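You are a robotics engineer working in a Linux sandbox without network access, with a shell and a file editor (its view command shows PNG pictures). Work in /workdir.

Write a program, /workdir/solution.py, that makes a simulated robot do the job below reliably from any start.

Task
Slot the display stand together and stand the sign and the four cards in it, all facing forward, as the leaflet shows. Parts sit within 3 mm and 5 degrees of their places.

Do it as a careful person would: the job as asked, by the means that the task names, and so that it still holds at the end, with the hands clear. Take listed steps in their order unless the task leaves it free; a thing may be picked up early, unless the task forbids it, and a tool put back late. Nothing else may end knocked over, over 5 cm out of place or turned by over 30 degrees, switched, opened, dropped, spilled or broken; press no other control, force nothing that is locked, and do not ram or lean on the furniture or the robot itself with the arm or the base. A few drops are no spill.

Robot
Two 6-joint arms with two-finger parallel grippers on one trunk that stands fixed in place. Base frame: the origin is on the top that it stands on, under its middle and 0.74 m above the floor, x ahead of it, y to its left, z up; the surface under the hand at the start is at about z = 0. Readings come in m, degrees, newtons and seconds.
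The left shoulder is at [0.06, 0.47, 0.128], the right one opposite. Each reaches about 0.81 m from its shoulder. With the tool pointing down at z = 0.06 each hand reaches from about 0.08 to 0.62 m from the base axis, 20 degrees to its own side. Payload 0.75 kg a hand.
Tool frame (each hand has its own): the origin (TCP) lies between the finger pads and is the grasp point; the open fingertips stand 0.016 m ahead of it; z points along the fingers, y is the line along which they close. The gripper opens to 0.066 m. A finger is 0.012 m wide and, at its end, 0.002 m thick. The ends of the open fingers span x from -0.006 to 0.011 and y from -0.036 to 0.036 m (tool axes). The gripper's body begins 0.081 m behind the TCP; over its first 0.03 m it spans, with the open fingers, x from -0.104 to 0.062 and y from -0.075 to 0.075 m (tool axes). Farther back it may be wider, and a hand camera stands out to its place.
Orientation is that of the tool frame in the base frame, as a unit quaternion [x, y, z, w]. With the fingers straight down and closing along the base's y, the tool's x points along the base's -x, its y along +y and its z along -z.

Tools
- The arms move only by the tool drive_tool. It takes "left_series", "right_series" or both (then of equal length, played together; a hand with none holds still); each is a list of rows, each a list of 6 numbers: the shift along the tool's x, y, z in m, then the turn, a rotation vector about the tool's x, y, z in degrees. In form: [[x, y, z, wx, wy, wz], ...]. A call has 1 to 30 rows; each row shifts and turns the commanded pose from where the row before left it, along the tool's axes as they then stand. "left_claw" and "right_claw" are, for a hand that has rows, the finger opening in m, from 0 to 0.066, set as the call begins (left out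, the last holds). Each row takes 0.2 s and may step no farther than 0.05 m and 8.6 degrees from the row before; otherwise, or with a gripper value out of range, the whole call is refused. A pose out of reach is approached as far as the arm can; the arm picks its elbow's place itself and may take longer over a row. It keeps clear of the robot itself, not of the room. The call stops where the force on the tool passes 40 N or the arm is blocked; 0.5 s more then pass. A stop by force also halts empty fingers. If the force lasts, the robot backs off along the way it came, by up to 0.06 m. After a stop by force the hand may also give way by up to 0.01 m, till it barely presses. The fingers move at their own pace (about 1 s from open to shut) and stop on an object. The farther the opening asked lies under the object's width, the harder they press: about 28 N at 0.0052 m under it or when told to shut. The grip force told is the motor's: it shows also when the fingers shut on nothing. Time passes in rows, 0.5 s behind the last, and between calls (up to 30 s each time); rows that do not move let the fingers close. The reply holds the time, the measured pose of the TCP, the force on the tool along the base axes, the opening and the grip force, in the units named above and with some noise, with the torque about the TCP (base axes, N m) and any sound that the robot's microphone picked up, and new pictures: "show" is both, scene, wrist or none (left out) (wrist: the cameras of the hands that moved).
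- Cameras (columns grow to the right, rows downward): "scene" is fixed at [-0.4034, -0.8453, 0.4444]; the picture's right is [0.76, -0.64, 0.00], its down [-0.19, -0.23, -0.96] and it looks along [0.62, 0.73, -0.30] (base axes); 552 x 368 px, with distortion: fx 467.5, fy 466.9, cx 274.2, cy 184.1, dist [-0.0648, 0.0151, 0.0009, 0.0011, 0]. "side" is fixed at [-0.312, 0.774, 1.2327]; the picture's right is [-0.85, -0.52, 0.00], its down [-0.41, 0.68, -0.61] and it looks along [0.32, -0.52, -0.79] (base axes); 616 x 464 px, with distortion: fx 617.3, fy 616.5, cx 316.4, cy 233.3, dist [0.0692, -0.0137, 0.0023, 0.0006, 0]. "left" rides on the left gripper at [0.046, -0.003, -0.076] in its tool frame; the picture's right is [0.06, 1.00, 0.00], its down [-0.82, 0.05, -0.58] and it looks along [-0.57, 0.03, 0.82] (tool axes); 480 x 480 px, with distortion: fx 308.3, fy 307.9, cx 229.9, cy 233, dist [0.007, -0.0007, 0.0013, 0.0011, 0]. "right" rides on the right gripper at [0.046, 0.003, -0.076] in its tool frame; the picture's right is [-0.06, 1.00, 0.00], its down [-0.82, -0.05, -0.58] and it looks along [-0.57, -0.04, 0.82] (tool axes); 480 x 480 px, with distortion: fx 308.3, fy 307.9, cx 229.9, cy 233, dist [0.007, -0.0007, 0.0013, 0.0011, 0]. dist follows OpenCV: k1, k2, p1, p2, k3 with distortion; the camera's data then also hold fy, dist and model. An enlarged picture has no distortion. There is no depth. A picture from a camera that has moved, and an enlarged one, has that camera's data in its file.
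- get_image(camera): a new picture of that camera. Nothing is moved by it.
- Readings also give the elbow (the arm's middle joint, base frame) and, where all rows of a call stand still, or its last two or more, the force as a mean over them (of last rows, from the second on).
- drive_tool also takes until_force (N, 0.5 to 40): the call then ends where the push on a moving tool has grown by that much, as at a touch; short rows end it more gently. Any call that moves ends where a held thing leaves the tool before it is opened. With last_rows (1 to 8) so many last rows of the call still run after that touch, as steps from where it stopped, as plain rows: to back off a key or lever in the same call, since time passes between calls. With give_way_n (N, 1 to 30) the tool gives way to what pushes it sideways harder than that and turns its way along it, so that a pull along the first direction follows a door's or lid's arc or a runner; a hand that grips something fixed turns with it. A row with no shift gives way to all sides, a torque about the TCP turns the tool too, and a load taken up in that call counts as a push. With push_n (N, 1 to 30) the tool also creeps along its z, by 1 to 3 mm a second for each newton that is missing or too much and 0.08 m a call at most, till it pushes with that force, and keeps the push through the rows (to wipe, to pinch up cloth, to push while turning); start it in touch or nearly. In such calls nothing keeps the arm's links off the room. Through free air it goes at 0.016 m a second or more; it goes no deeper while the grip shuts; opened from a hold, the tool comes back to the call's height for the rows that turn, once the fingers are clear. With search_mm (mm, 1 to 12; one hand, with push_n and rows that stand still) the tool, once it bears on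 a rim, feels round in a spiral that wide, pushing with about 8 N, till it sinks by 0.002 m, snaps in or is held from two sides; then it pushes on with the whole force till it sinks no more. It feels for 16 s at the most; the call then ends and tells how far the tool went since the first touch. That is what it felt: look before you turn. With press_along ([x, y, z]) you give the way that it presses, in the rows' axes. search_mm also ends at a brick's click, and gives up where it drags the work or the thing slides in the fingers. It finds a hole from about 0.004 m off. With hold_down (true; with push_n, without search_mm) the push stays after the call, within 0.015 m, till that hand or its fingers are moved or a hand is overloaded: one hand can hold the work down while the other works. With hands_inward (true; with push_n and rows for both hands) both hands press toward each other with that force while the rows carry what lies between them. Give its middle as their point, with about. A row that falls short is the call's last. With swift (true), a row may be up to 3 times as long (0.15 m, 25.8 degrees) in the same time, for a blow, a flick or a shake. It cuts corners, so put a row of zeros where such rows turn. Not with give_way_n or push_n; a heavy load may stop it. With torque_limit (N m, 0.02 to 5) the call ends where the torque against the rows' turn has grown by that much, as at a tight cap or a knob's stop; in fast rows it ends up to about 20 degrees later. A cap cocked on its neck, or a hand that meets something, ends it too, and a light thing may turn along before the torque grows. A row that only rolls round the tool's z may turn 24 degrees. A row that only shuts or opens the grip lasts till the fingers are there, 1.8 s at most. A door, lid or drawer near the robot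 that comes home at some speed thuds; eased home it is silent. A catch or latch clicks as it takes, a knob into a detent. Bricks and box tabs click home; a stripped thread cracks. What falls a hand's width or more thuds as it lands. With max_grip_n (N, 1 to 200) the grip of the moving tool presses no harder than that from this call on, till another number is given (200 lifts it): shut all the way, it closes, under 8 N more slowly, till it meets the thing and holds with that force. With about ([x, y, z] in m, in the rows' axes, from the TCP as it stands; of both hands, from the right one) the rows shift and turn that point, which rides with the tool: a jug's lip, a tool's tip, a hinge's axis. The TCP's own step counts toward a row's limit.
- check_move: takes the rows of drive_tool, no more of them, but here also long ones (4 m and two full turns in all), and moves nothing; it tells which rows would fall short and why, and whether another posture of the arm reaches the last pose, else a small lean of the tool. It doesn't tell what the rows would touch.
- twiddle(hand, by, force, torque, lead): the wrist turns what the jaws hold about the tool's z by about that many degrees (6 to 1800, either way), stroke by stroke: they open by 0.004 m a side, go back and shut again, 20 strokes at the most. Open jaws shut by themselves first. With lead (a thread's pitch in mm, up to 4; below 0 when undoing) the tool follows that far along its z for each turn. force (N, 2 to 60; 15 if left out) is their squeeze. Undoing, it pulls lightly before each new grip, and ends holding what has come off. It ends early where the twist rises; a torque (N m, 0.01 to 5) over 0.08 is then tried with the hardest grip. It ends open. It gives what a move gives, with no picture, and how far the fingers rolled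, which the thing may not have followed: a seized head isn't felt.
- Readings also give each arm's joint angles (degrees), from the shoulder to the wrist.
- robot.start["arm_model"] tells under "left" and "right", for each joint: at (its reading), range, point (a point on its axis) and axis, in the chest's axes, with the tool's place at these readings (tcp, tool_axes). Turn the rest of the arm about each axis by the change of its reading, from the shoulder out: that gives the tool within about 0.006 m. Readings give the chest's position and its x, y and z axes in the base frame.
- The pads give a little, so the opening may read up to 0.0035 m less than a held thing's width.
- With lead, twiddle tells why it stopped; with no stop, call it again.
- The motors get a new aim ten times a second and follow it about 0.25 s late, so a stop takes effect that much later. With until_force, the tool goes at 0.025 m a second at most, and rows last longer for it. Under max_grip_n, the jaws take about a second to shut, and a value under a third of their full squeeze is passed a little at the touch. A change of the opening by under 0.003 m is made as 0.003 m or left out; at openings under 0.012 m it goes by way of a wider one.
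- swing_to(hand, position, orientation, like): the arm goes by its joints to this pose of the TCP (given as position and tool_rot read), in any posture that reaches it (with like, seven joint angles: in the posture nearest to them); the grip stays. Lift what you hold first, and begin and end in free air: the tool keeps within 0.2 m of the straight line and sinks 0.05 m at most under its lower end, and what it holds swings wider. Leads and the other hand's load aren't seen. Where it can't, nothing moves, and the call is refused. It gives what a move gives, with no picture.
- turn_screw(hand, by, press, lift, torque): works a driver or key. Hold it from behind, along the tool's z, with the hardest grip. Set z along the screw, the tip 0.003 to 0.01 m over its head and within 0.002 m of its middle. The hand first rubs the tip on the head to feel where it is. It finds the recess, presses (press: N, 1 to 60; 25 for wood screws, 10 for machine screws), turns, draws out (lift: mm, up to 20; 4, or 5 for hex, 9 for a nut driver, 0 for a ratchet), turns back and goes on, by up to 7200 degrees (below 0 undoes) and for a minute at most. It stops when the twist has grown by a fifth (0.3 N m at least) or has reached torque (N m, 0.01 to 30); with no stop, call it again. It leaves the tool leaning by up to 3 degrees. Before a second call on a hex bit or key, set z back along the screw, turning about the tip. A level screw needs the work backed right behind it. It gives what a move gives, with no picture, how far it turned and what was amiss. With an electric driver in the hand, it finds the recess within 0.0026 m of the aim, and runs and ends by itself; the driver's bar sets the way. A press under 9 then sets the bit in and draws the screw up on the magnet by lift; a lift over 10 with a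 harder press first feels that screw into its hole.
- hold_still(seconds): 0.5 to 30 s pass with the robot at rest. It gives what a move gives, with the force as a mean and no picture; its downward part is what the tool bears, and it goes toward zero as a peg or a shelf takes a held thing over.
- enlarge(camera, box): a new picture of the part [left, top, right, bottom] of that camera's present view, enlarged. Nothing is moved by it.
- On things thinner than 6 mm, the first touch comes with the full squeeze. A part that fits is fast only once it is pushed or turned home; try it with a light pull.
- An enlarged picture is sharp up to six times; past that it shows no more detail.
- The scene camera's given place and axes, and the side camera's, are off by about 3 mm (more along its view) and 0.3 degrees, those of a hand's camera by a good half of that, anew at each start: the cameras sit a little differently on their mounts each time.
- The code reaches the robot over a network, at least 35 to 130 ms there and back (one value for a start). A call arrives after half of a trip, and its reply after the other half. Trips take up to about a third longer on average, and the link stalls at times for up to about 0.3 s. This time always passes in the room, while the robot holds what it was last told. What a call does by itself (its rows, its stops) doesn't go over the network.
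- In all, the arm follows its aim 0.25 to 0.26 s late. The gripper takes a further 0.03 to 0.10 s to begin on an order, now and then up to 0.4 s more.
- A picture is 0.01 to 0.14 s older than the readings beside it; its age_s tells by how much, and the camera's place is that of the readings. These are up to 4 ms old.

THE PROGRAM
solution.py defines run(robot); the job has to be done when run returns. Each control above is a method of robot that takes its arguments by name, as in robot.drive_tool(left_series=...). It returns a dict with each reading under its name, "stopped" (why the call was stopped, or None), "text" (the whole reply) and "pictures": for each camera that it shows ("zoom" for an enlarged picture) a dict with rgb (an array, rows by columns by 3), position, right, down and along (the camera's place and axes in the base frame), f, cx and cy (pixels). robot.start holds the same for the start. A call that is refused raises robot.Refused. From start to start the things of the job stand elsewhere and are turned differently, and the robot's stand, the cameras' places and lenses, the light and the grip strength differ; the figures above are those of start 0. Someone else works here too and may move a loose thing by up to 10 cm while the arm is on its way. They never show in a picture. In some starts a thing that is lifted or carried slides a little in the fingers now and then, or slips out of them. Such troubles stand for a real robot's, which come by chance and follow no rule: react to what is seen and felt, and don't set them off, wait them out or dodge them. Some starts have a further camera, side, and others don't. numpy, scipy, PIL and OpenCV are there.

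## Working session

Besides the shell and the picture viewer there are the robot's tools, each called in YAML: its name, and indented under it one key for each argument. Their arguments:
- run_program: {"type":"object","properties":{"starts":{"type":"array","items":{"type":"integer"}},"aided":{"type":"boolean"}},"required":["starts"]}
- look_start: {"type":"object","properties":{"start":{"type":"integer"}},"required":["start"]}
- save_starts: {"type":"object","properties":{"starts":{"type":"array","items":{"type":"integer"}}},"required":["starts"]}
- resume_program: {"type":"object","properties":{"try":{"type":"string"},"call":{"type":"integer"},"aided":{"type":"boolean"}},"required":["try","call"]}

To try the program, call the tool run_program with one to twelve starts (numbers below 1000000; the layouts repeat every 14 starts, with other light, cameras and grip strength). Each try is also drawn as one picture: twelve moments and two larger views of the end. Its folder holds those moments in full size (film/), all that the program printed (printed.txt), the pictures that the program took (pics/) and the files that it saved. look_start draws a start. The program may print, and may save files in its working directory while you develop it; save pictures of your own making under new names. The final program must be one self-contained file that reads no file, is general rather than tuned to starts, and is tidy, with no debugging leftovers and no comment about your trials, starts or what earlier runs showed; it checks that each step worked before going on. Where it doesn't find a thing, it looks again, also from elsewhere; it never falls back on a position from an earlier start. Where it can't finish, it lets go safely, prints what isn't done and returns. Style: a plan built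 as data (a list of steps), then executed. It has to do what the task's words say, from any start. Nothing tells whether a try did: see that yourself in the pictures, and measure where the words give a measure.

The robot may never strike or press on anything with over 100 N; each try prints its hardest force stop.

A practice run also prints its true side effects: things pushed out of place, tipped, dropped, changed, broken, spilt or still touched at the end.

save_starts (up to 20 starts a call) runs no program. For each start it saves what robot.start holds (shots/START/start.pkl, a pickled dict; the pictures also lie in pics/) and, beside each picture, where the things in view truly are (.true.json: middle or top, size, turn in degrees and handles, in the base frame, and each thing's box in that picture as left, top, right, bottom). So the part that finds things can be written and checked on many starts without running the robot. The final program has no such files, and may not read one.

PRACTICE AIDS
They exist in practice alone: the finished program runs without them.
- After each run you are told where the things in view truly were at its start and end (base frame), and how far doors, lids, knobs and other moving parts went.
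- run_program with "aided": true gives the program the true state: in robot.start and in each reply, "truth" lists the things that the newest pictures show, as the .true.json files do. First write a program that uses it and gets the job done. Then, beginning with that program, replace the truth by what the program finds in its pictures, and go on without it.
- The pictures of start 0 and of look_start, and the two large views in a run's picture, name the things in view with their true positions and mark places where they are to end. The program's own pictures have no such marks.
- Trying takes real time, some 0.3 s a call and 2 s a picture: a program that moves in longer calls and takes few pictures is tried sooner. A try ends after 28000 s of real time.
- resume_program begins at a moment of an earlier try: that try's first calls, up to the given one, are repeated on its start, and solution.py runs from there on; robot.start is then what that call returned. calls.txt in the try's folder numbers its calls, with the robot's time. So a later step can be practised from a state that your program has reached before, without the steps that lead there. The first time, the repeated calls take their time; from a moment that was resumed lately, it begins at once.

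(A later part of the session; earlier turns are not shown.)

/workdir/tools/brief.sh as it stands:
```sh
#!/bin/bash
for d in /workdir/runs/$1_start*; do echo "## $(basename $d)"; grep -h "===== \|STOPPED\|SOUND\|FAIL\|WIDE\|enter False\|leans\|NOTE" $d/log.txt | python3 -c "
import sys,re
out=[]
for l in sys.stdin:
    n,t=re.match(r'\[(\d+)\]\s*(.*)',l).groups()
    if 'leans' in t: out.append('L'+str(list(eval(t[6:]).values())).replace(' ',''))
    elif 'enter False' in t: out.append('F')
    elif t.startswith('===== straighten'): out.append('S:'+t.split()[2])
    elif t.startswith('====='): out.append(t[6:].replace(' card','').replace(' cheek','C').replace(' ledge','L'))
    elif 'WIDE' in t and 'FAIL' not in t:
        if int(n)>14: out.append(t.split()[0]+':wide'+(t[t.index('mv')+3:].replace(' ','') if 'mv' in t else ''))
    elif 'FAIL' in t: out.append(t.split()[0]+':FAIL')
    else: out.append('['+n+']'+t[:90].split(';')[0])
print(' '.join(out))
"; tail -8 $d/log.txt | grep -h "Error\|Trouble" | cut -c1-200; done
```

run_program:
  starts: [130,131,132,133,134,135,136,137,138,139,140,141]

```text
start 130: the program ran to its end; ended at 690 s after 476 calls; force stops 0; side effects: none; picture: runs/037_start130/film.png
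truly, at the start (base frame, m): oak plinth middle [0.164, -0.014, 0.01], turned -82.0 degrees; stepped cheek middle [0.191, 0.269, 0.054], turned -89.0 degrees; stepped cheek middle [0.192, 0.199, 0.054], turned -89.0 degrees; slotted ledge middle [-0.021, 0.235, 0.019], turned -88.0 degrees; slotted ledge middle [0.035, 0.232, 0.019], turned -91.0 degrees; slotted ledge middle [0.091, 0.229, 0.019], turned -88.0 degrees; green stall card middle [0.061, -0.304, 0.061], turned -94.0 degrees; pink stall card middle [-0.001, -0.193, 0.061], turned -94.0 degrees; purple stall card middle [-0.009, -0.299, 0.061], turned -94.0 degrees; yellow stall card middle [0.069, -0.198, 0.061], turned -94.0 degrees; stall sign middle [0.138, -0.257, 0.069], turned -94.0 degrees; lantern post middle [0.25, -0.517, 0.065], turned -90.0 degrees; lantern post middle [0.305, -0.517, 0.065], turned -90.0 degrees; letter i type block middle [0.377, 0.495, 0.02], turned -98.0 degrees; letter b type block middle [0.377, 0.429, 0.02], turned -96.0 degrees; brass wedge middle [0.441, 0.495, 0.018], turned -95.0 degrees
truly, at the end (base frame, m): oak plinth middle [0.163, -0.014, 0.01], turned -82.0 degrees; stepped cheek middle [0.155, 0.045, 0.054], turned -82.0 degrees; stepped cheek middle [0.171, -0.074, 0.054], turned -82.0 degrees; slotted ledge middle [0.207, -0.008, 0.098], turned -83.0 degrees; slotted ledge middle [0.163, -0.014, 0.068], turned -83.0 degrees; slotted ledge middle [0.119, -0.02, 0.038], turned -83.0 degrees; green stall card middle [0.114, 0.022, 0.09], turned -83.0 degrees; pink stall card middle [0.125, -0.06, 0.09], turned -83.0 degrees; purple stall card middle [0.158, 0.027, 0.12], turned -83.0 degrees; yellow stall card middle [0.168, -0.055, 0.12], turned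 -82.0 degrees; stall sign middle [0.205, -0.008, 0.158], turned -83.0 degrees; stall card rack middle [0.066, -0.253, 0.01], turned -94.0 degrees; stand parts board middle [0.11, 0.234, 0.01], turned -89.0 degrees; green t-shirt middle [0.304, -0.292, 0.023], its own corners (two of the hem, then the upper outer ends) [[0.215, -0.312, 0.002], [0.285, -0.371, 0.015], [0.359, -0.38, 0.011], [0.269, -0.191, 0.001]], the middle of its top edge [0.411, -0.325, 0.014], 24% lying open; lantern post middle [0.25, -0.517, 0.065], turned -90.0 degrees; lantern post middle [0.305, -0.517, 0.065], turned -90.0 degrees
The stand is together, with the sign and the four cards in it.

start 131: the program ran to its end; ended at 706 s after 469 calls; force stops 0; side effects: none; picture: runs/037_start131/film.png
truly, at the start (base frame, m): oak plinth middle [0.174, -0.01, 0.01], turned -87.0 degrees; stepped cheek middle [0.212, 0.268, 0.054], turned -97.0 degrees; stepped cheek middle [0.204, 0.198, 0.054], turned -97.0 degrees; slotted ledge middle [-0.002, 0.262, 0.019], turned -96.0 degrees; slotted ledge middle [0.053, 0.251, 0.019], turned -99.0 degrees; slotted ledge middle [0.108, 0.241, 0.019], turned -95.0 degrees; green stall card middle [0.061, -0.31, 0.061], turned -93.0 degrees; pink stall card middle [-0.003, -0.2, 0.061], turned -93.0 degrees; purple stall card middle [-0.009, -0.306, 0.061], turned -93.0 degrees; yellow stall card middle [0.067, -0.204, 0.061], turned -93.0 degrees; stall sign middle [0.138, -0.261, 0.069], turned -93.0 degrees; letter i type block middle [0.377, 0.495, 0.02], turned -98.0 degrees; letter b type block middle [0.377, 0.429, 0.02], turned -96.0 degrees; brass wedge middle [0.441, 0.495, 0.018], turned -95.0 degrees;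 letter m type block middle [0.313, 0.495, 0.02], turned -87.0 degrees; letter a type block middle [0.313, 0.429, 0.02], turned -93.0 degrees
truly, at the end (base frame, m): oak plinth middle [0.174, -0.01, 0.01], turned -87.0 degrees; stepped cheek middle [0.171, 0.05, 0.054], turned -87.0 degrees; stepped cheek middle [0.176, -0.07, 0.054], turned -87.0 degrees; slotted ledge middle [0.218, -0.008, 0.098], turned -87.0 degrees; slotted ledge middle [0.174, -0.01, 0.068], turned -87.0 degrees; slotted ledge middle [0.129, -0.012, 0.038], turned -87.0 degrees; green stall card middle [0.128, 0.029, 0.09], turned -87.0 degrees; pink stall card middle [0.131, -0.053, 0.09], turned -87.0 degrees; purple stall card middle [0.171, 0.032, 0.12], turned -87.0 degrees; yellow stall card middle [0.176, -0.051, 0.12], turned -87.0 degrees; stall sign middle [0.217, -0.009, 0.158], turned -87.0 degrees; stall card rack middle [0.066, -0.257, 0.01], turned -93.0 degrees; stand parts board middle [0.128, 0.242, 0.01], turned -97.0 degrees; green t-shirt middle [0.304, -0.292, 0.023], its own corners (two of the hem, then the upper outer ends) [[0.215, -0.312, 0.002], [0.285, -0.371, 0.015], [0.359, -0.38, 0.011], [0.269, -0.191, 0.001]], the middle of its top edge [0.411, -0.325, 0.014], 24% lying open; lantern post middle [0.25, -0.517, 0.065], turned -90.0 degrees; lantern post middle [0.305, -0.517, 0.065], turned -90.0 degrees
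front ledge, attempt 1: the front ledge or the stand is not where it should be
The stand is together, with the sign and the four cards in it.

start 132: the program ran to its end; ended at 523 s after 369 calls; force stops 0; side effects: none; picture: runs/037_start132/film.png
truly, at the start (base frame, m): oak plinth middle [0.181, -0.008, 0.01], turned -95.0 degrees; stepped cheek middle [0.202, 0.288, 0.054], turned -83.0 degrees; stepped cheek middle [0.21, 0.219, 0.054], turned -83.0 degrees; slotted ledge middle [-0.005, 0.231, 0.019], turned -82.0 degrees; slotted ledge middle [0.051, 0.234, 0.019], turned -85.0 degrees; slotted ledge middle [0.107, 0.237, 0.019], turned -81.0 degrees; green stall card middle [0.08, -0.312, 0.061], turned -88.0 degrees; pink stall card middle [0.007, -0.208, 0.061], turned -88.0 degrees; purple stall card middle [0.01, -0.314, 0.061], turned -88.0 degrees; yellow stall card middle [0.077, -0.206, 0.061], turned -88.0 degrees; stall sign middle [0.152, -0.256, 0.069], turned -88.0 degrees; green t-shirt middle [0.304, -0.292, 0.023], its own corners (two of the hem, then the upper outer ends) [[0.215, -0.312, 0.002], [0.285, -0.371, 0.015], [0.359, -0.38, 0.011], [0.269, -0.191, 0.001]], the middle of its top edge [0.411, -0.325, 0.014], 24% lying open; lantern post middle [0.25, -0.517, 0.065], turned -90.0 degrees; display stand leaflet middle [0.572, -0.135, 0.133], turned -78.0 degrees; lantern post middle [0.305, -0.517, 0.065], turned -90.0 degrees; stand parts board middle [0.127, 0.244, 0.01], turned -83.0 degrees
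truly, at the end (base frame, m): oak plinth middle [0.181, -0.007, 0.01], turned -95.0 degrees; stepped cheek middle [0.187, 0.053, 0.054], turned -96.0 degrees; stepped cheek middle [0.176, -0.067, 0.054], turned -95.0 degrees; slotted ledge middle [0.225, -0.011, 0.098], turned -96.0 degrees; slotted ledge middle [0.182, -0.007, 0.068], turned -95.0 degrees; slotted ledge middle [0.138, -0.002, 0.038], turned -95.0 degrees; green stall card middle [0.142, 0.038, 0.09], turned -96.0 degrees; pink stall card middle [0.134, -0.043, 0.09], turned -95.0 degrees; purple stall card middle [0.185, 0.034, 0.12], turned -95.0 degrees; yellow stall card middle [0.178, -0.048, 0.12], turned -95.0 degrees; stall sign middle [0.226, -0.012, 0.158], turned -96.0 degrees; stall card rack middle [0.081, -0.259, 0.01], turned -88.0 degrees; stand parts board middle [0.127, 0.244, 0.01], turned -83.0 degrees; green t-shirt middle [0.304, -0.292, 0.023], its own corners (two of the hem, then the upper outer ends) [[0.215, -0.312, 0.002], [0.285, -0.371, 0.015], [0.359, -0.38, 0.011], [0.269, -0.191, 0.001]], the middle of its top edge [0.411, -0.325, 0.014], 24% lying open; lantern post middle [0.25, -0.517, 0.065], turned -90.0 degrees; crescent type block middle [0.249, 0.429, 0.02], turned -86.0 degrees
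The stand is together, with the sign and the four cards in it.

start 133: the program ran to its end; ended at 610 s after 428 calls; force stops 0; side effects: none; picture: runs/037_start133/film.png
truly, at the start (base frame, m): oak plinth middle [0.165, -0.013, 0.01], turned -89.0 degrees; stepped cheek middle [0.209, 0.27, 0.054], turned -94.0 degrees; stepped cheek middle [0.204, 0.2, 0.054], turned -94.0 degrees; slotted ledge middle [-0.005, 0.253, 0.019], turned -93.0 degrees; slotted ledge middle [0.051, 0.245, 0.019], turned -96.0 degrees; slotted ledge middle [0.106, 0.238, 0.019], turned -92.0 degrees; green stall card middle [0.081, -0.311, 0.061], turned -97.0 degrees; pink stall card middle [0.024, -0.198, 0.061], turned -97.0 degrees; purple stall card middle [0.012, -0.303, 0.061], turned -97.0 degrees; yellow stall card middle [0.094, -0.206, 0.061], turned -97.0 degrees; stall sign middle [0.16, -0.268, 0.069], turned -97.0 degrees; letter i type block middle [0.377, 0.495, 0.02], turned -98.0 degrees; letter b type block middle [0.377, 0.429, 0.02], turned -96.0 degrees; brass wedge middle [0.441, 0.495, 0.018], turned -95.0 degrees; letter m type block middle [0.313, 0.495, 0.02], turned -87.0 degrees; letter a type block middle [0.313, 0.429, 0.02], turned -93.0 degrees
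truly, at the end (base frame, m): oak plinth middle [0.165, -0.011, 0.01], turned -89.0 degrees; stepped cheek middle [0.164, 0.049, 0.054], turned -89.0 degrees; stepped cheek middle [0.166, -0.071, 0.054], turned -89.0 degrees; slotted ledge middle [0.209, -0.011, 0.098], turned -89.0 degrees; slotted ledge middle [0.165, -0.011, 0.068], turned -89.0 degrees; slotted ledge middle [0.121, -0.012, 0.038], turned -89.0 degrees; green stall card middle [0.121, 0.029, 0.09], turned -89.0 degrees; pink stall card middle [0.122, -0.053, 0.09], turned -89.0 degrees; purple stall card middle [0.165, 0.031, 0.12], turned -89.0 degrees; yellow stall card middle [0.166, -0.052, 0.12], turned -89.0 degrees; stall sign middle [0.209, -0.011, 0.158], turned -89.0 degrees; stall card rack middle [0.089, -0.259, 0.01], turned -97.0 degrees; stand parts board middle [0.127, 0.241, 0.01], turned -94.0 degrees; green t-shirt middle [0.304, -0.292, 0.023], its own corners (two of the hem, then the upper outer ends) [[0.215, -0.312, 0.002], [0.285, -0.371, 0.015], [0.359, -0.38, 0.011], [0.269, -0.191, 0.001]], the middle of its top edge [0.411, -0.325, 0.014], 24% lying open; lantern post middle [0.25, -0.517, 0.065], turned -90.0 degrees; lantern post middle [0.305, -0.517, 0.065], turned -90.0 degrees
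The stand is together, with the sign and the four cards in it.

start 134: the program ran to its end; ended at 806 s after 551 calls; force stops 0; side effects: none; picture: runs/037_start134/film.png
truly, at the start (base frame, m): oak plinth middle [0.151, -0.011, 0.01], turned -90.0 degrees; stepped cheek middle [0.196, 0.266, 0.054], turned -91.0 degrees; stepped cheek middle [0.195, 0.196, 0.054], turned -91.0 degrees; slotted ledge middle [-0.017, 0.239, 0.019], turned -90.0 degrees; slotted ledge middle [0.039, 0.234, 0.019], turned -93.0 degrees; slotted ledge middle [0.095, 0.229, 0.019], turned -90.0 degrees; green stall card middle [0.064, -0.301, 0.061], turned -93.0 degrees; pink stall card middle [0.0, -0.191, 0.061], turned -93.0 degrees; purple stall card middle [-0.006, -0.297, 0.061], turned -93.0 degrees; yellow stall card middle [0.07, -0.195, 0.061], turned -93.0 degrees; stall sign middle [0.14, -0.252, 0.069], turned -93.0 degrees; lantern post middle [0.305, -0.517, 0.065], turned -90.0 degrees; lantern post middle [0.25, -0.517, 0.065], turned -90.0 degrees; purple lantern panel middle [0.356, -0.545, 0.057], turned -90.0 degrees; green lantern panel middle [0.39, -0.545, 0.057], turned -90.0 degrees; lantern post middle [0.305, -0.573, 0.065], turned -90.0 degrees
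truly, at the end (base frame, m): oak plinth middle [0.151, -0.011, 0.01], turned -90.0 degrees; stepped cheek middle [0.15, 0.049, 0.054], turned -90.0 degrees; stepped cheek middle [0.15, -0.071, 0.054], turned -90.0 degrees; slotted ledge middle [0.194, -0.011, 0.098], turned -90.0 degrees; slotted ledge middle [0.15, -0.011, 0.068], turned -90.0 degrees; slotted ledge middle [0.106, -0.011, 0.038], turned -90.0 degrees; green stall card middle [0.106, 0.03, 0.09], turned -90.0 degrees; pink stall card middle [0.106, -0.052, 0.09], turned -90.0 degrees; purple stall card middle [0.15, 0.031, 0.12], turned -90.0 degrees; yellow stall card middle [0.15, -0.052, 0.12], turned -90.0 degrees; stall sign middle [0.195, -0.012, 0.158], turned -90.0 degrees; stall card rack middle [0.069, -0.248, 0.01], turned -93.0 degrees; stand parts board middle [0.115, 0.233, 0.01], turned -91.0 degrees; green t-shirt middle [0.304, -0.292, 0.023], its own corners (two of the hem, then the upper outer ends) [[0.215, -0.312, 0.002], [0.285, -0.371, 0.015], [0.359, -0.38, 0.011], [0.269, -0.191, 0.001]], the middle of its top edge [0.411, -0.325, 0.014], 24% lying open; lantern post middle [0.25, -0.517, 0.065], turned -90.0 degrees; crescent type block middle [0.249, 0.429, 0.02], turned -86.0 degrees
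front ledge, attempt 1: stopped in row 6 (left hand): the held thing left the tool; the commanded pose is now the measured one
front ledge, attempt 2: the front ledge or the stand is not where it should be
The stand is together, with the sign and the four cards in it.

start 135: the program ran to its end; ended at 576 s after 398 calls; force stops 0; side effects: none; picture: runs/037_start135/film.png
truly, at the start (base frame, m): oak plinth middle [0.185, -0.006, 0.01], turned -90.0 degrees; stepped cheek middle [0.195, 0.28, 0.054], turned -85.0 degrees; stepped cheek middle [0.201, 0.21, 0.054], turned -85.0 degrees; slotted ledge middle [-0.014, 0.231, 0.019], turned -84.0 degrees; slotted ledge middle [0.042, 0.232, 0.019], turned -87.0 degrees; slotted ledge middle [0.099, 0.232, 0.019], turned -84.0 degrees; green stall card middle [0.062, -0.303, 0.061], turned -94.0 degrees; pink stall card middle [0.0, -0.192, 0.061], turned -94.0 degrees; purple stall card middle [-0.008, -0.298, 0.061], turned -94.0 degrees; yellow stall card middle [0.07, -0.198, 0.061], turned -94.0 degrees; stall sign middle [0.139, -0.256, 0.069], turned -94.0 degrees; letter i type block middle [0.377, 0.495, 0.02], turned -98.0 degrees; letter b type block middle [0.377, 0.429, 0.02], turned -96.0 degrees; brass wedge middle [0.441, 0.495, 0.018], turned -95.0 degrees; letter m type block middle [0.313, 0.495, 0.02], turned -87.0 degrees; type board middle [0.345, 0.462, 0.004], turned -90.0 degrees
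truly, at the end (base frame, m): oak plinth middle [0.185, -0.004, 0.01], turned -90.0 degrees; stepped cheek middle [0.185, 0.056, 0.054], turned -90.0 degrees; stepped cheek middle [0.186, -0.064, 0.054], turned -90.0 degrees; slotted ledge middle [0.23, -0.004, 0.098], turned -90.0 degrees; slotted ledge middle [0.185, -0.004, 0.068], turned -90.0 degrees; slotted ledge middle [0.142, -0.005, 0.038], turned -90.0 degrees; green stall card middle [0.143, 0.036, 0.09], turned -90.0 degrees; pink stall card middle [0.142, -0.047, 0.09], turned -90.0 degrees; purple stall card middle [0.185, 0.037, 0.12], turned -90.0 degrees; yellow stall card middle [0.186, -0.045, 0.12], turned -90.0 degrees; stall sign middle [0.23, -0.005, 0.158], turned -90.0 degrees; stall card rack middle [0.068, -0.252, 0.01], turned -94.0 degrees; stand parts board middle [0.118, 0.238, 0.01], turned -85.0 degrees; green t-shirt middle [0.304, -0.292, 0.023], its own corners (two of the hem, then the upper outer ends) [[0.215, -0.312, 0.002], [0.285, -0.371, 0.015], [0.359, -0.38, 0.011], [0.269, -0.191, 0.001]], the middle of its top edge [0.411, -0.325, 0.014], 24% lying open; lantern post middle [0.25, -0.517, 0.065], turned -90.0 degrees; crescent type block middle [0.249, 0.429, 0.02], turned -86.0 degrees
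The stand is together, with the sign and the four cards in it.

start 136: the program ran to its end; ended at 616 s after 421 calls; force stops 0; side effects: none; picture: runs/037_start136/film.png
truly, at the start (base frame, m): oak plinth middle [0.165, -0.002, 0.01], turned -86.0 degrees; stepped cheek middle [0.212, 0.28, 0.054], turned -88.0 degrees; stepped cheek middle [0.215, 0.21, 0.054], turned -88.0 degrees; slotted ledge middle [0.002, 0.242, 0.019], turned -87.0 degrees; slotted ledge middle [0.058, 0.24, 0.019], turned -90.0 degrees; slotted ledge middle [0.114, 0.238, 0.019], turned -87.0 degrees; green stall card middle [0.097, -0.294, 0.061], turned -89.0 degrees; pink stall card middle [0.024, -0.189, 0.061], turned -89.0 degrees; purple stall card middle [0.027, -0.295, 0.061], turned -89.0 degrees; yellow stall card middle [0.094, -0.188, 0.061], turned -89.0 degrees; stall sign middle [0.169, -0.239, 0.069], turned -89.0 degrees; lantern post middle [0.305, -0.517, 0.065], turned -90.0 degrees; lantern post middle [0.25, -0.517, 0.065], turned -90.0 degrees; purple lantern panel middle [0.356, -0.545, 0.057], turned -90.0 degrees; display stand leaflet middle [0.546, -0.118, 0.133], turned -92.0 degrees; green lantern panel middle [0.39, -0.545, 0.057], turned -90.0 degrees
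truly, at the end (base frame, m): oak plinth middle [0.165, 0.0, 0.01], turned -86.0 degrees; stepped cheek middle [0.161, 0.06, 0.054], turned -86.0 degrees; stepped cheek middle [0.17, -0.06, 0.054], turned -86.0 degrees; slotted ledge middle [0.209, 0.003, 0.098], turned -86.0 degrees; slotted ledge middle [0.165, 0.0, 0.068], turned -86.0 degrees; slotted ledge middle [0.121, -0.003, 0.038], turned -86.0 degrees; green stall card middle [0.119, 0.038, 0.09], turned -86.0 degrees; pink stall card middle [0.124, -0.044, 0.09], turned -86.0 degrees; purple stall card middle [0.162, 0.041, 0.12], turned -86.0 degrees; yellow stall card middle [0.167, -0.041, 0.12], turned -86.0 degrees; stall sign middle [0.209, 0.003, 0.158], turned -86.0 degrees; stall card rack middle [0.097, -0.241, 0.01], turned -88.0 degrees; stand parts board middle [0.134, 0.243, 0.01], turned -88.0 degrees; green t-shirt middle [0.304, -0.292, 0.023], its own corners (two of the hem, then the upper outer ends) [[0.215, -0.312, 0.002], [0.285, -0.371, 0.015], [0.359, -0.38, 0.011], [0.269, -0.191, 0.001]], the middle of its top edge [0.411, -0.325, 0.014], 24% lying open; lantern post middle [0.25, -0.517, 0.065], turned -90.0 degrees; crescent type block middle [0.249, 0.429, 0.02], turned -86.0 degrees
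The stand is together, with the sign and the four cards in it.

start 137: the program ran to its end; ended at 616 s after 427 calls; force stops 0; side effects: none; picture: runs/037_start137/film.png
truly, at the start (base frame, m): oak plinth middle [0.186, -0.013, 0.01], turned -87.0 degrees; stepped cheek middle [0.201, 0.275, 0.054], turned -94.0 degrees; stepped cheek middle [0.196, 0.205, 0.054], turned -94.0 degrees; slotted ledge middle [-0.013, 0.26, 0.019], turned -93.0 degrees; slotted ledge middle [0.043, 0.252, 0.019], turned -96.0 degrees; slotted ledge middle [0.099, 0.243, 0.019], turned -93.0 degrees; green stall card middle [0.072, -0.306, 0.061], turned -95.0 degrees; pink stall card middle [0.012, -0.193, 0.061], turned -95.0 degrees; purple stall card middle [0.002, -0.299, 0.061], turned -95.0 degrees; yellow stall card middle [0.082, -0.2, 0.061], turned -95.0 degrees; stall sign middle [0.15, -0.26, 0.069], turned -95.0 degrees; letter i type block middle [0.377, 0.495, 0.02], turned -98.0 degrees; letter b type block middle [0.377, 0.429, 0.02], turned -96.0 degrees; brass wedge middle [0.441, 0.495, 0.018], turned -95.0 degrees; letter m type block middle [0.313, 0.495, 0.02], turned -87.0 degrees; type board middle [0.345, 0.462, 0.004], turned -90.0 degrees
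truly, at the end (base frame, m): oak plinth middle [0.187, -0.012, 0.01], turned -87.0 degrees; stepped cheek middle [0.184, 0.048, 0.054], turned -87.0 degrees; stepped cheek middle [0.19, -0.072, 0.054], turned -87.0 degrees; slotted ledge middle [0.231, -0.01, 0.098], turned -87.0 degrees; slotted ledge middle [0.187, -0.012, 0.068], turned -87.0 degrees; slotted ledge middle [0.143, -0.014, 0.038], turned -87.0 degrees; green stall card middle [0.141, 0.027, 0.09], turned -87.0 degrees; pink stall card middle [0.145, -0.055, 0.09], turned -87.0 degrees; purple stall card middle [0.185, 0.029, 0.12], turned -87.0 degrees; yellow stall card middle [0.19, -0.052, 0.12], turned -87.0 degrees; stall sign middle [0.232, -0.01, 0.158], turned -87.0 degrees; stall card rack middle [0.079, -0.253, 0.01], turned -95.0 degrees; stand parts board middle [0.119, 0.246, 0.01], turned -94.0 degrees; green t-shirt middle [0.304, -0.292, 0.023], its own corners (two of the hem, then the upper outer ends) [[0.215, -0.312, 0.002], [0.285, -0.371, 0.015], [0.359, -0.38, 0.011], [0.269, -0.191, 0.001]], the middle of its top edge [0.411, -0.325, 0.014], 24% lying open; lantern post middle [0.25, -0.517, 0.065], turned -90.0 degrees; crescent type block middle [0.249, 0.429, 0.02], turned -86.0 degrees
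front ledge, attempt 1: stopped in row 7 (left hand): the held thing left the tool; the commanded pose is now the measured one
The stand is together, with the sign and the four cards in it.

start 138: the program ran to its end; ended at 503 s after 368 calls; force stops 0; side effects: none; picture: runs/037_start138/film.png
truly, at the start (base frame, m): oak plinth middle [0.138, -0.006, 0.01], turned -88.0 degrees; stepped cheek middle [0.205, 0.275, 0.054], turned -88.0 degrees; stepped cheek middle [0.208, 0.206, 0.054], turned -88.0 degrees; slotted ledge middle [-0.006, 0.235, 0.019], turned -87.0 degrees; slotted ledge middle [0.051, 0.234, 0.019], turned -90.0 degrees; slotted ledge middle [0.107, 0.232, 0.019], turned -86.0 degrees; green stall card middle [0.065, -0.299, 0.061], turned -100.0 degrees; pink stall card middle [0.014, -0.183, 0.061], turned -100.0 degrees; purple stall card middle [-0.004, -0.288, 0.061], turned -100.0 degrees; yellow stall card middle [0.083, -0.195, 0.061], turned -100.0 degrees; stall sign middle [0.146, -0.259, 0.069], turned -100.0 degrees; letter i type block middle [0.377, 0.495, 0.02], turned -98.0 degrees; letter b type block middle [0.377, 0.429, 0.02], turned -96.0 degrees; brass wedge middle [0.441, 0.495, 0.018], turned -95.0 degrees; green t-shirt middle [0.304, -0.292, 0.023], its own corners (two of the hem, then the upper outer ends) [[0.215, -0.312, 0.002], [0.285, -0.371, 0.015], [0.359, -0.38, 0.011], [0.269, -0.191, 0.001]], the middle of its top edge [0.411, -0.325, 0.014], 24% lying open; letter m type block middle [0.313, 0.495, 0.02], turned -87.0 degrees
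truly, at the end (base frame, m): oak plinth middle [0.138, -0.005, 0.01], turned -87.0 degrees; stepped cheek middle [0.136, 0.055, 0.054], turned -88.0 degrees; stepped cheek middle [0.141, -0.065, 0.054], turned -88.0 degrees; slotted ledge middle [0.183, -0.003, 0.098], turned -87.0 degrees; slotted ledge middle [0.139, -0.005, 0.068], turned -87.0 degrees; slotted ledge middle [0.094, -0.006, 0.038], turned -88.0 degrees; green stall card middle [0.093, 0.035, 0.09], turned -88.0 degrees; pink stall card middle [0.097, -0.047, 0.09], turned -88.0 degrees; purple stall card middle [0.137, 0.036, 0.12], turned -87.0 degrees; yellow stall card middle [0.141, -0.046, 0.12], turned -87.0 degrees; stall sign middle [0.184, -0.003, 0.158], turned -87.0 degrees; stall card rack middle [0.076, -0.249, 0.01], turned -100.0 degrees; stand parts board middle [0.126, 0.237, 0.01], turned -87.0 degrees; green t-shirt middle [0.304, -0.292, 0.023], its own corners (two of the hem, then the upper outer ends) [[0.215, -0.312, 0.002], [0.285, -0.371, 0.015], [0.359, -0.38, 0.011], [0.269, -0.191, 0.001]], the middle of its top edge [0.411, -0.325, 0.014], 24% lying open; lantern post middle [0.25, -0.517, 0.065], turned -90.0 degrees; crescent type block middle [0.249, 0.429, 0.02], turned -86.0 degrees
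The stand is together, with the sign and the four cards in it.

start 139: the program ran to its end; ended at 1493 s after 1049 calls; force stops 0; side effects: none; picture: runs/037_start139/film.png
truly, at the start (base frame, m): oak plinth middle [0.197, 0.001, 0.01], turned -83.0 degrees; stepped cheek middle [0.198, 0.288, 0.054], turned -90.0 degrees; stepped cheek middle [0.198, 0.218, 0.054], turned -90.0 degrees; slotted ledge middle [-0.014, 0.259, 0.019], turned -89.0 degrees; slotted ledge middle [0.042, 0.254, 0.019], turned -92.0 degrees; slotted ledge middle [0.098, 0.25, 0.019], turned -89.0 degrees; green stall card middle [0.088, -0.299, 0.061], turned -88.0 degrees; pink stall card middle [0.015, -0.195, 0.061], turned -88.0 degrees; purple stall card middle [0.018, -0.301, 0.061], turned -88.0 degrees; yellow stall card middle [0.085, -0.193, 0.061], turned -88.0 degrees; stall sign middle [0.16, -0.244, 0.069], turned -88.0 degrees; display stand leaflet middle [0.505, 0.13, 0.133], turned -91.0 degrees; green t-shirt middle [0.304, -0.292, 0.023], its own corners (two of the hem, then the upper outer ends) [[0.215, -0.312, 0.002], [0.285, -0.371, 0.015], [0.359, -0.38, 0.011], [0.269, -0.191, 0.001]], the middle of its top edge [0.411, -0.325, 0.014], 24% lying open; lantern post middle [0.305, -0.517, 0.065], turned -90.0 degrees; lantern post middle [0.25, -0.517, 0.065], turned -90.0 degrees; stand parts board middle [0.118, 0.254, 0.01], turned -90.0 degrees
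truly, at the end (base frame, m): oak plinth middle [0.197, 0.002, 0.01], turned -83.0 degrees; stepped cheek middle [0.19, 0.061, 0.054], turned -83.0 degrees; stepped cheek middle [0.205, -0.058, 0.054], turned -83.0 degrees; slotted ledge middle [0.241, 0.008, 0.098], turned -83.0 degrees; slotted ledge middle [0.198, 0.002, 0.068], turned -83.0 degrees; slotted ledge middle [0.154, -0.003, 0.038], turned -83.0 degrees; green stall card middle [0.149, 0.037, 0.09], turned -83.0 degrees; pink stall card middle [0.16, -0.044, 0.09], turned -83.0 degrees; purple stall card middle [0.192, 0.042, 0.12], turned -83.0 degrees; yellow stall card middle [0.202, -0.039, 0.12], turned -83.0 degrees; stall sign middle [0.246, 0.009, 0.158], turned -83.0 degrees; stall card rack middle [0.089, -0.247, 0.01], turned -88.0 degrees; stand parts board middle [0.118, 0.254, 0.01], turned -90.0 degrees; green t-shirt middle [0.304, -0.292, 0.023], its own corners (two of the hem, then the upper outer ends) [[0.215, -0.312, 0.002], [0.285, -0.371, 0.015], [0.359, -0.38, 0.011], [0.269, -0.191, 0.001]], the middle of its top edge [0.411, -0.325, 0.014], 24% lying open; lantern post middle [0.25, -0.517, 0.065], turned -90.0 degrees; crescent type block middle [0.249, 0.429, 0.02], turned -86.0 degrees
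Not done: sign, purple card

start 140: the program ran to its end; ended at 593 s after 440 calls; force stops 0; side effects: none; picture: runs/037_start140/film.png
truly, at the start (base frame, m): oak plinth middle [0.183, -0.014, 0.01], turned -104.0 degrees; stepped cheek middle [0.191, 0.271, 0.054], turned -87.0 degrees; stepped cheek middle [0.195, 0.201, 0.054], turned -87.0 degrees; slotted ledge middle [-0.019, 0.23, 0.019], turned -86.0 degrees; slotted ledge middle [0.037, 0.228, 0.019], turned -89.0 degrees; slotted ledge middle [0.093, 0.227, 0.019], turned -86.0 degrees; green stall card middle [0.077, -0.311, 0.061], turned -96.0 degrees; pink stall card middle [0.019, -0.198, 0.061], turned -96.0 degrees; purple stall card middle [0.008, -0.304, 0.061], turned -96.0 degrees; yellow stall card middle [0.089, -0.206, 0.061], turned -96.0 degrees; stall sign middle [0.156, -0.267, 0.069], turned -96.0 degrees; letter i type block middle [0.377, 0.495, 0.02], turned -98.0 degrees; letter b type block middle [0.377, 0.429, 0.02], turned -96.0 degrees; brass wedge middle [0.441, 0.495, 0.018], turned -95.0 degrees; letter m type block middle [0.313, 0.495, 0.02], turned -87.0 degrees; letter a type block middle [0.313, 0.429, 0.02], turned -93.0 degrees
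truly, at the end (base frame, m): oak plinth middle [0.183, -0.013, 0.01], turned -104.0 degrees; stepped cheek middle [0.198, 0.045, 0.054], turned -104.0 degrees; stepped cheek middle [0.169, -0.071, 0.054], turned -104.0 degrees; slotted ledge middle [0.226, -0.024, 0.098], turned -104.0 degrees; slotted ledge middle [0.183, -0.013, 0.068], turned -104.0 degrees; slotted ledge middle [0.14, -0.002, 0.038], turned -104.0 degrees; green stall card middle [0.15, 0.038, 0.09], turned -104.0 degrees; pink stall card middle [0.13, -0.042, 0.09], turned -104.0 degrees; purple stall card middle [0.193, 0.027, 0.12], turned -104.0 degrees; yellow stall card middle [0.174, -0.053, 0.12], turned -104.0 degrees; stall sign middle [0.228, -0.023, 0.158], turned -104.0 degrees; stall card rack middle [0.085, -0.259, 0.01], turned -96.0 degrees; stand parts board middle [0.113, 0.233, 0.01], turned -87.0 degrees; green t-shirt middle [0.304, -0.292, 0.023], its own corners (two of the hem, then the upper outer ends) [[0.215, -0.312, 0.002], [0.285, -0.371, 0.015], [0.359, -0.38, 0.011], [0.269, -0.191, 0.001]], the middle of its top edge [0.411, -0.325, 0.014], 24% lying open; lantern post middle [0.25, -0.517, 0.065], turned -90.0 degrees; lantern post middle [0.305, -0.517, 0.065], turned -90.0 degrees
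The stand is together, with the sign and the four cards in it.

start 141: the program ran to its end; ended at 629 s after 433 calls; force stops 0; side effects: none; picture: runs/037_start141/film.png
truly, at the start (base frame, m): oak plinth middle [0.156, -0.006, 0.01], turned -93.0 degrees; stepped cheek middle [0.212, 0.275, 0.054], turned -88.0 degrees; stepped cheek middle [0.214, 0.205, 0.054], turned -88.0 degrees; slotted ledge middle [0.001, 0.236, 0.019], turned -87.0 degrees; slotted ledge middle [0.057, 0.234, 0.019], turned -90.0 degrees; slotted ledge middle [0.113, 0.232, 0.019], turned -86.0 degrees; green stall card middle [0.072, -0.296, 0.061], turned -97.0 degrees; pink stall card middle [0.015, -0.183, 0.061], turned -97.0 degrees; purple stall card middle [0.002, -0.288, 0.061], turned -97.0 degrees; yellow stall card middle [0.084, -0.191, 0.061], turned -97.0 degrees; stall sign middle [0.151, -0.252, 0.069], turned -97.0 degrees; lantern post middle [0.305, -0.517, 0.065], turned -90.0 degrees; green lantern panel middle [0.39, -0.545, 0.057], turned -90.0 degrees; purple lantern panel middle [0.356, -0.545, 0.057], turned -90.0 degrees; purple lantern panel middle [0.424, -0.545, 0.057], turned -90.0 degrees; lantern post middle [0.25, -0.517, 0.065], turned -90.0 degrees
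truly, at the end (base frame, m): oak plinth middle [0.156, -0.004, 0.01], turned -92.0 degrees; stepped cheek middle [0.158, 0.055, 0.054], turned -92.0 degrees; stepped cheek middle [0.153, -0.065, 0.054], turned -92.0 degrees; slotted ledge middle [0.199, -0.007, 0.098], turned -92.0 degrees; slotted ledge middle [0.155, -0.005, 0.068], turned -92.0 degrees; slotted ledge middle [0.111, -0.002, 0.038], turned -92.0 degrees; green stall card middle [0.113, 0.038, 0.09], turned -92.0 degrees; pink stall card middle [0.11, -0.044, 0.09], turned -92.0 degrees; purple stall card middle [0.157, 0.037, 0.12], turned -92.0 degrees; yellow stall card middle [0.154, -0.047, 0.12], turned -92.0 degrees; stall sign middle [0.2, -0.007, 0.158], turned -92.0 degrees; stall card rack middle [0.078, -0.244, 0.01], turned -97.0 degrees; stand parts board middle [0.133, 0.237, 0.01], turned -88.0 degrees; green t-shirt middle [0.304, -0.292, 0.023], its own corners (two of the hem, then the upper outer ends) [[0.215, -0.312, 0.002], [0.285, -0.371, 0.015], [0.359, -0.38, 0.011], [0.269, -0.191, 0.001]], the middle of its top edge [0.411, -0.325, 0.014], 24% lying open; lantern post middle [0.25, -0.517, 0.065], turned -90.0 degrees; crescent type block middle [0.249, 0.429, 0.02], turned -86.0 degrees
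top ledge, attempt 1: stopped in row 5 (left hand): the held thing left the tool; the commanded pose is now the measured one
The stand is together, with the sign and the four cards in it.
```

```bash
cd /workdir && tools/brief.sh 037 2>&1 | tail -80; wc -l src/*.py
```

```text
## 037_start130
rightC leftC frontL middleL topL sign F purple yellow green pink look58:wide[-2.3,-0.5,-0.3,0.0,-0.5,0.1] finish look65:wide[-0.2,-0.4,-1.0,-0.3,-0.2,0.6] L[-3.9,-2.0,0.2,-2.0,-1.5] S:sign L[1.9,-3.0,0.3,-2.9,-2.2] S:pink L[2.1,-3.1,0.2,-3.5,-0.3] S:green L[2.0,-3.9,0.5,-0.2,-0.3] S:purple L[2.3,-0.1,0.3,-0.3,-0.3] S:sign L[-0.9,0.2,0.4,-0.3,-0.4] [476]NOTE The stand is together, with the sign and the four cards in it.
## 037_start131
rightC leftC frontL look22:FAIL look23:FAIL [99]NOTE front ledge, attempt 1: the front ledge or the stand is not where it should be recover FIND plinth middleL topL sign look46:wide[-1.3,1.2,-6.7,0.0,0.2,0.2] purple yellow green pink finish L[-4.7,0.7,-0.9,-2.3,-0.2] S:sign L[2.5,0.6,-1.1,-2.8,-0.3] S:green L[2.5,0.5,-1.4,-0.2,-0.4] S:yellow L[2.7,1.3,0.3,-0.3,-0.5] S:purple L[3.0,0.3,0.4,-0.3,-0.5] S:sign L[-0.8,0.3,0.5,-0.2,-0.5] [469]NOTE The stand is together, with the sign and the four cards in it.
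## 037_start132
rightC look10:wide[-0.1,0.1,0.2,0.1,-0.0,-0.0] leftC frontL look22:FAIL look23:wide[-0.3,-0.6,0.3,-0.7,0.2,-0.3] middleL topL sign purple yellow green pink finish L[-2.0,5.7,0.6,-0.0,-0.2] S:sign L[0.8,5.7,0.6,-0.1,-0.2] S:purple L[0.7,-0.1,0.6,-0.2,-0.3] [369]NOTE The stand is together, with the sign and the four cards in it.
## 037_start133
rightC leftC frontL look22:FAIL look23:wide[0.0,0.3,-0.1,-0.0,0.1,-0.1] middleL topL F sign look39:wide[2.5,1.2,0.1,0.1,0.0,-0.0] purple yellow green pink finish L[-5.3,0.3,0.5,-0.0,0.0] S:sign L[1.4,0.3,0.5,-0.0,0.1] S:sign L[-1.7,0.4,0.5,-0.0,0.1] S:sign L[0.2,0.4,0.6,-0.0,0.1] [428]NOTE The stand is together, with the sign and the four cards in it.
## 037_start134
rightC leftC frontL [83]STOPPED stopped in row 6 (left hand): the held thing left the tool [83]NOTE front ledge, attempt 1: stopped in row 6 (left hand): the held thing left the tool recover look26:FAIL look27:FAIL [122]NOTE front ledge, attempt 2: the front ledge or the stand is not where it should be recover FIND plinth middleL topL F F F sign purple yellow look68:wide[0.6,5.9,0.6,4.1,-0.3,0.1] F green pink finish L[-1.3,0.6,0.6,-5.2,-1.2] S:sign L[0.9,0.5,0.6,-5.3,-1.5] S:pink L[1.0,0.3,0.6,-5.3,-0.3] S:green L[0.7,0.4,0.5,-0.0,0.1] [551]NOTE The stand is together, with the sign and the four cards in it.
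## 037_start135
rightC leftC frontL middleL topL sign purple look41:wide[-0.5,2.0,-0.1,0.4,-0.2,0.3] yellow green pink finish L[0.3,-4.9,-1.1,-3.8,-0.9] S:green L[0.1,-4.7,-1.2,0.8,-1.7] S:pink L[0.2,-4.9,-1.2,0.8,-0.0] S:yellow L[0.1,-4.9,0.4,0.7,-0.1] S:purple look94:wide[-0.2,-0.2,0.9,0.1,0.4,-0.4] L[0.2,0.2,0.5,0.7,-0.1] [398]NOTE The stand is together, with the sign and the four cards in it.
## 037_start136
rightC leftC frontL middleL topL sign purple yellow green pink finish L[-3.2,-0.1,3.7,0.0,-0.0] S:sign L[1.8,-0.1,4.5,0.0,-0.0] S:yellow L[1.7,0.3,0.0,0.0,-0.0] S:sign look88:wide[-0.6,1.0,0.8,0.1,0.1,0.1] L[-1.6,-0.0,0.2,-0.0,-0.1] S:sign L[0.1,0.8,-0.1,-0.1,-0.2] [421]NOTE The stand is together, with the sign and the four cards in it.
## 037_start137
rightC leftC frontL [83]STOPPED stopped in row 7 (left hand): the held thing left the tool [83]NOTE front ledge, attempt 1: stopped in row 7 (left hand): the held thing left the tool recover look26:wide[-0.4,-0.4,0.2,-1.0,0.2,-0.1] middleL topL sign purple yellow green pink look63:wide[0.3,1.3,-0.8,1.2,-0.1,-0.0] finish L[0.4,5.5,0.3,-0.3,1.7] S:pink L[0.3,5.5,0.4,1.4,-0.5] S:green L[0.0,5.6,0.8,-0.3,-0.5] S:purple L[0.4,0.2,0.3,-0.5,-0.5] [427]NOTE The stand is together, with the sign and the four cards in it.
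## 037_start138
rightC leftC frontL middleL topL sign purple yellow green pink finish L[-5.0,0.0,0.4,-0.1,-0.1] S:sign L[1.1,0.1,0.5,-0.2,-0.0] [368]NOTE The stand is together, with the sign and the four cards in it.
## 037_start139
rightC leftC frontL look22:FAIL look23:wide[-0.2,-0.1,0.7,-0.0,0.0,0.0] middleL topL sign look37:wide[2.1,0.7,-1.5,-0.2,0.5,0.3] look38:wide[-0.5,0.4,8.1,0.0,-0.4,0.0] purple look42:wide[-0.6,2.3,3.3,0.6,-0.6,0.5] yellow green pink F finish L[-4.9,0.8,5.5,-0.3,-0.7] S:sign L[0.8,0.9,5.5,-0.4,-0.7] S:yellow L[0.8,1.8,0.5,-0.5,-0.8] S:purple L[0.8,0.5,5.4,-0.5,-0.8] S:yellow L[0.9,1.7,0.2,-0.6,-0.9] S:purple L[1.0,1.7,0.3,-0.6,-0.9] S:purple L[0.9,1.7,0.3,-0.6,-0.9] S:purple L[0.9,1.8,0.3,-0.7,-0.9] S:purple L[1.0,1.7,0.3,-0.6,-1.0] S:pink L[1.3,1.6,0.5,-0.8,1.6] S:pink look154:wide[0.5,-0.3,-0.1,-0.0,-5.2,0.1] L[1.2,0.5,5.4,-6.0,-0.9] S:green L[1.2,0.4,5.4,0.2,-1.0] S:pink L[1.3,0.5,5.4,0.1,2.0] S:pink L[1.3,0.5,5.4,-5.9,-0.8] S:green L[1.3,0.6,5.5,-1.0,-0.9] S:green L[1.5,0.7,5.5,-0.9,-0.9] S:yellow look206:wide[-0.1,-0.1,-0.0,0.1,0.3,-0.1] L[1.3,1.7,0.4,-0.6,-1.1] S:pink L[1.7,1.7,0.4,-0.6,0.4] S:purple L[1.6,1.7,0.3,-0.7,0.7] S:purple L[1.7,1.7,0.3,-0.7,0.8] S:purple L[1.9,1.7,0.2,-0.7,0.8] S:purple L[2.0,1.6,0.2,-0.7,0.9] S:purple L[2.1,1.7,0.2,-0.8,0.9] S:purple look273:wide[-0.0,0.5,0.8,0.0,-0.1,0.4] L[2.5,1.6,0.1,-0.7,1.0] S:pink L[3.0,1.7,0.3,-0.7,-0.9] S:purple L[3.1,1.7,0.3,-0.7,-1.0] S:pink L[3.5,1.6,0.4,-0.9,1.7] S:pink L[3.9,0.8,5.4,-5.9,-0.9] S:green L[4.0,0.4,5.4,-0.4,-1.0] S:pink L[4.5,0.7,5.3,-0.6,0.5] S:yellow L[4.6,1.7,0.4,-0.7,0.9] [1049]NOTE Not done: sign, purple card
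## 037_start140
rightC leftC frontL middleL topL sign purple yellow green F pink F finish L[-5.5,5.1,0.3,-0.2,-0.3] S:sign look74:wide[-0.4,0.7,0.9,-0.1,-0.1,-0.7] L[0.8,5.1,0.3,-0.2,-0.4] S:purple L[0.9,-0.1,0.3,-0.2,-0.4] [440]NOTE The stand is together, with the sign and the four cards in it.
## 037_start141
rightC leftC frontL middleL topL [165]STOPPED stopped in row 5 (left hand): the held thing left the tool [165]NOTE top ledge, attempt 1: stopped in row 5 (left hand): the held thing left the tool recover look36:wide[0.1,-4.0,-10.3,-2.5,0.2,-0.2] sign purple look48:wide[-0.4,-1.6,0.2,-1.1,0.2,0.0] yellow look52:wide[0.0,0.1,-4.8,0.1,0.2,-0.0] green look58:wide[-0.5,-2.9,0.2,-2.1,-0.0,0.0] pink look60:wide[-1.8,-0.7,0.2,0.1,-0.1,0.1] finish L[-1.9,-0.4,-1.9,-0.3,-0.5] S:sign L[1.1,0.1,-2.3,-0.3,-0.3] S:yellow L[1.0,0.1,0.0,-0.3,-0.2] [433]NOTE The stand is together, with the sign and the four cards in it.
  222 src/a_geom.py
   92 src/b_parts.py
  298 src/c_vision.py
  238 src/d_arm.py
   81 src/e_plan.py
  206 src/f_world.py
  352 src/g_job.py
 1489 total
```

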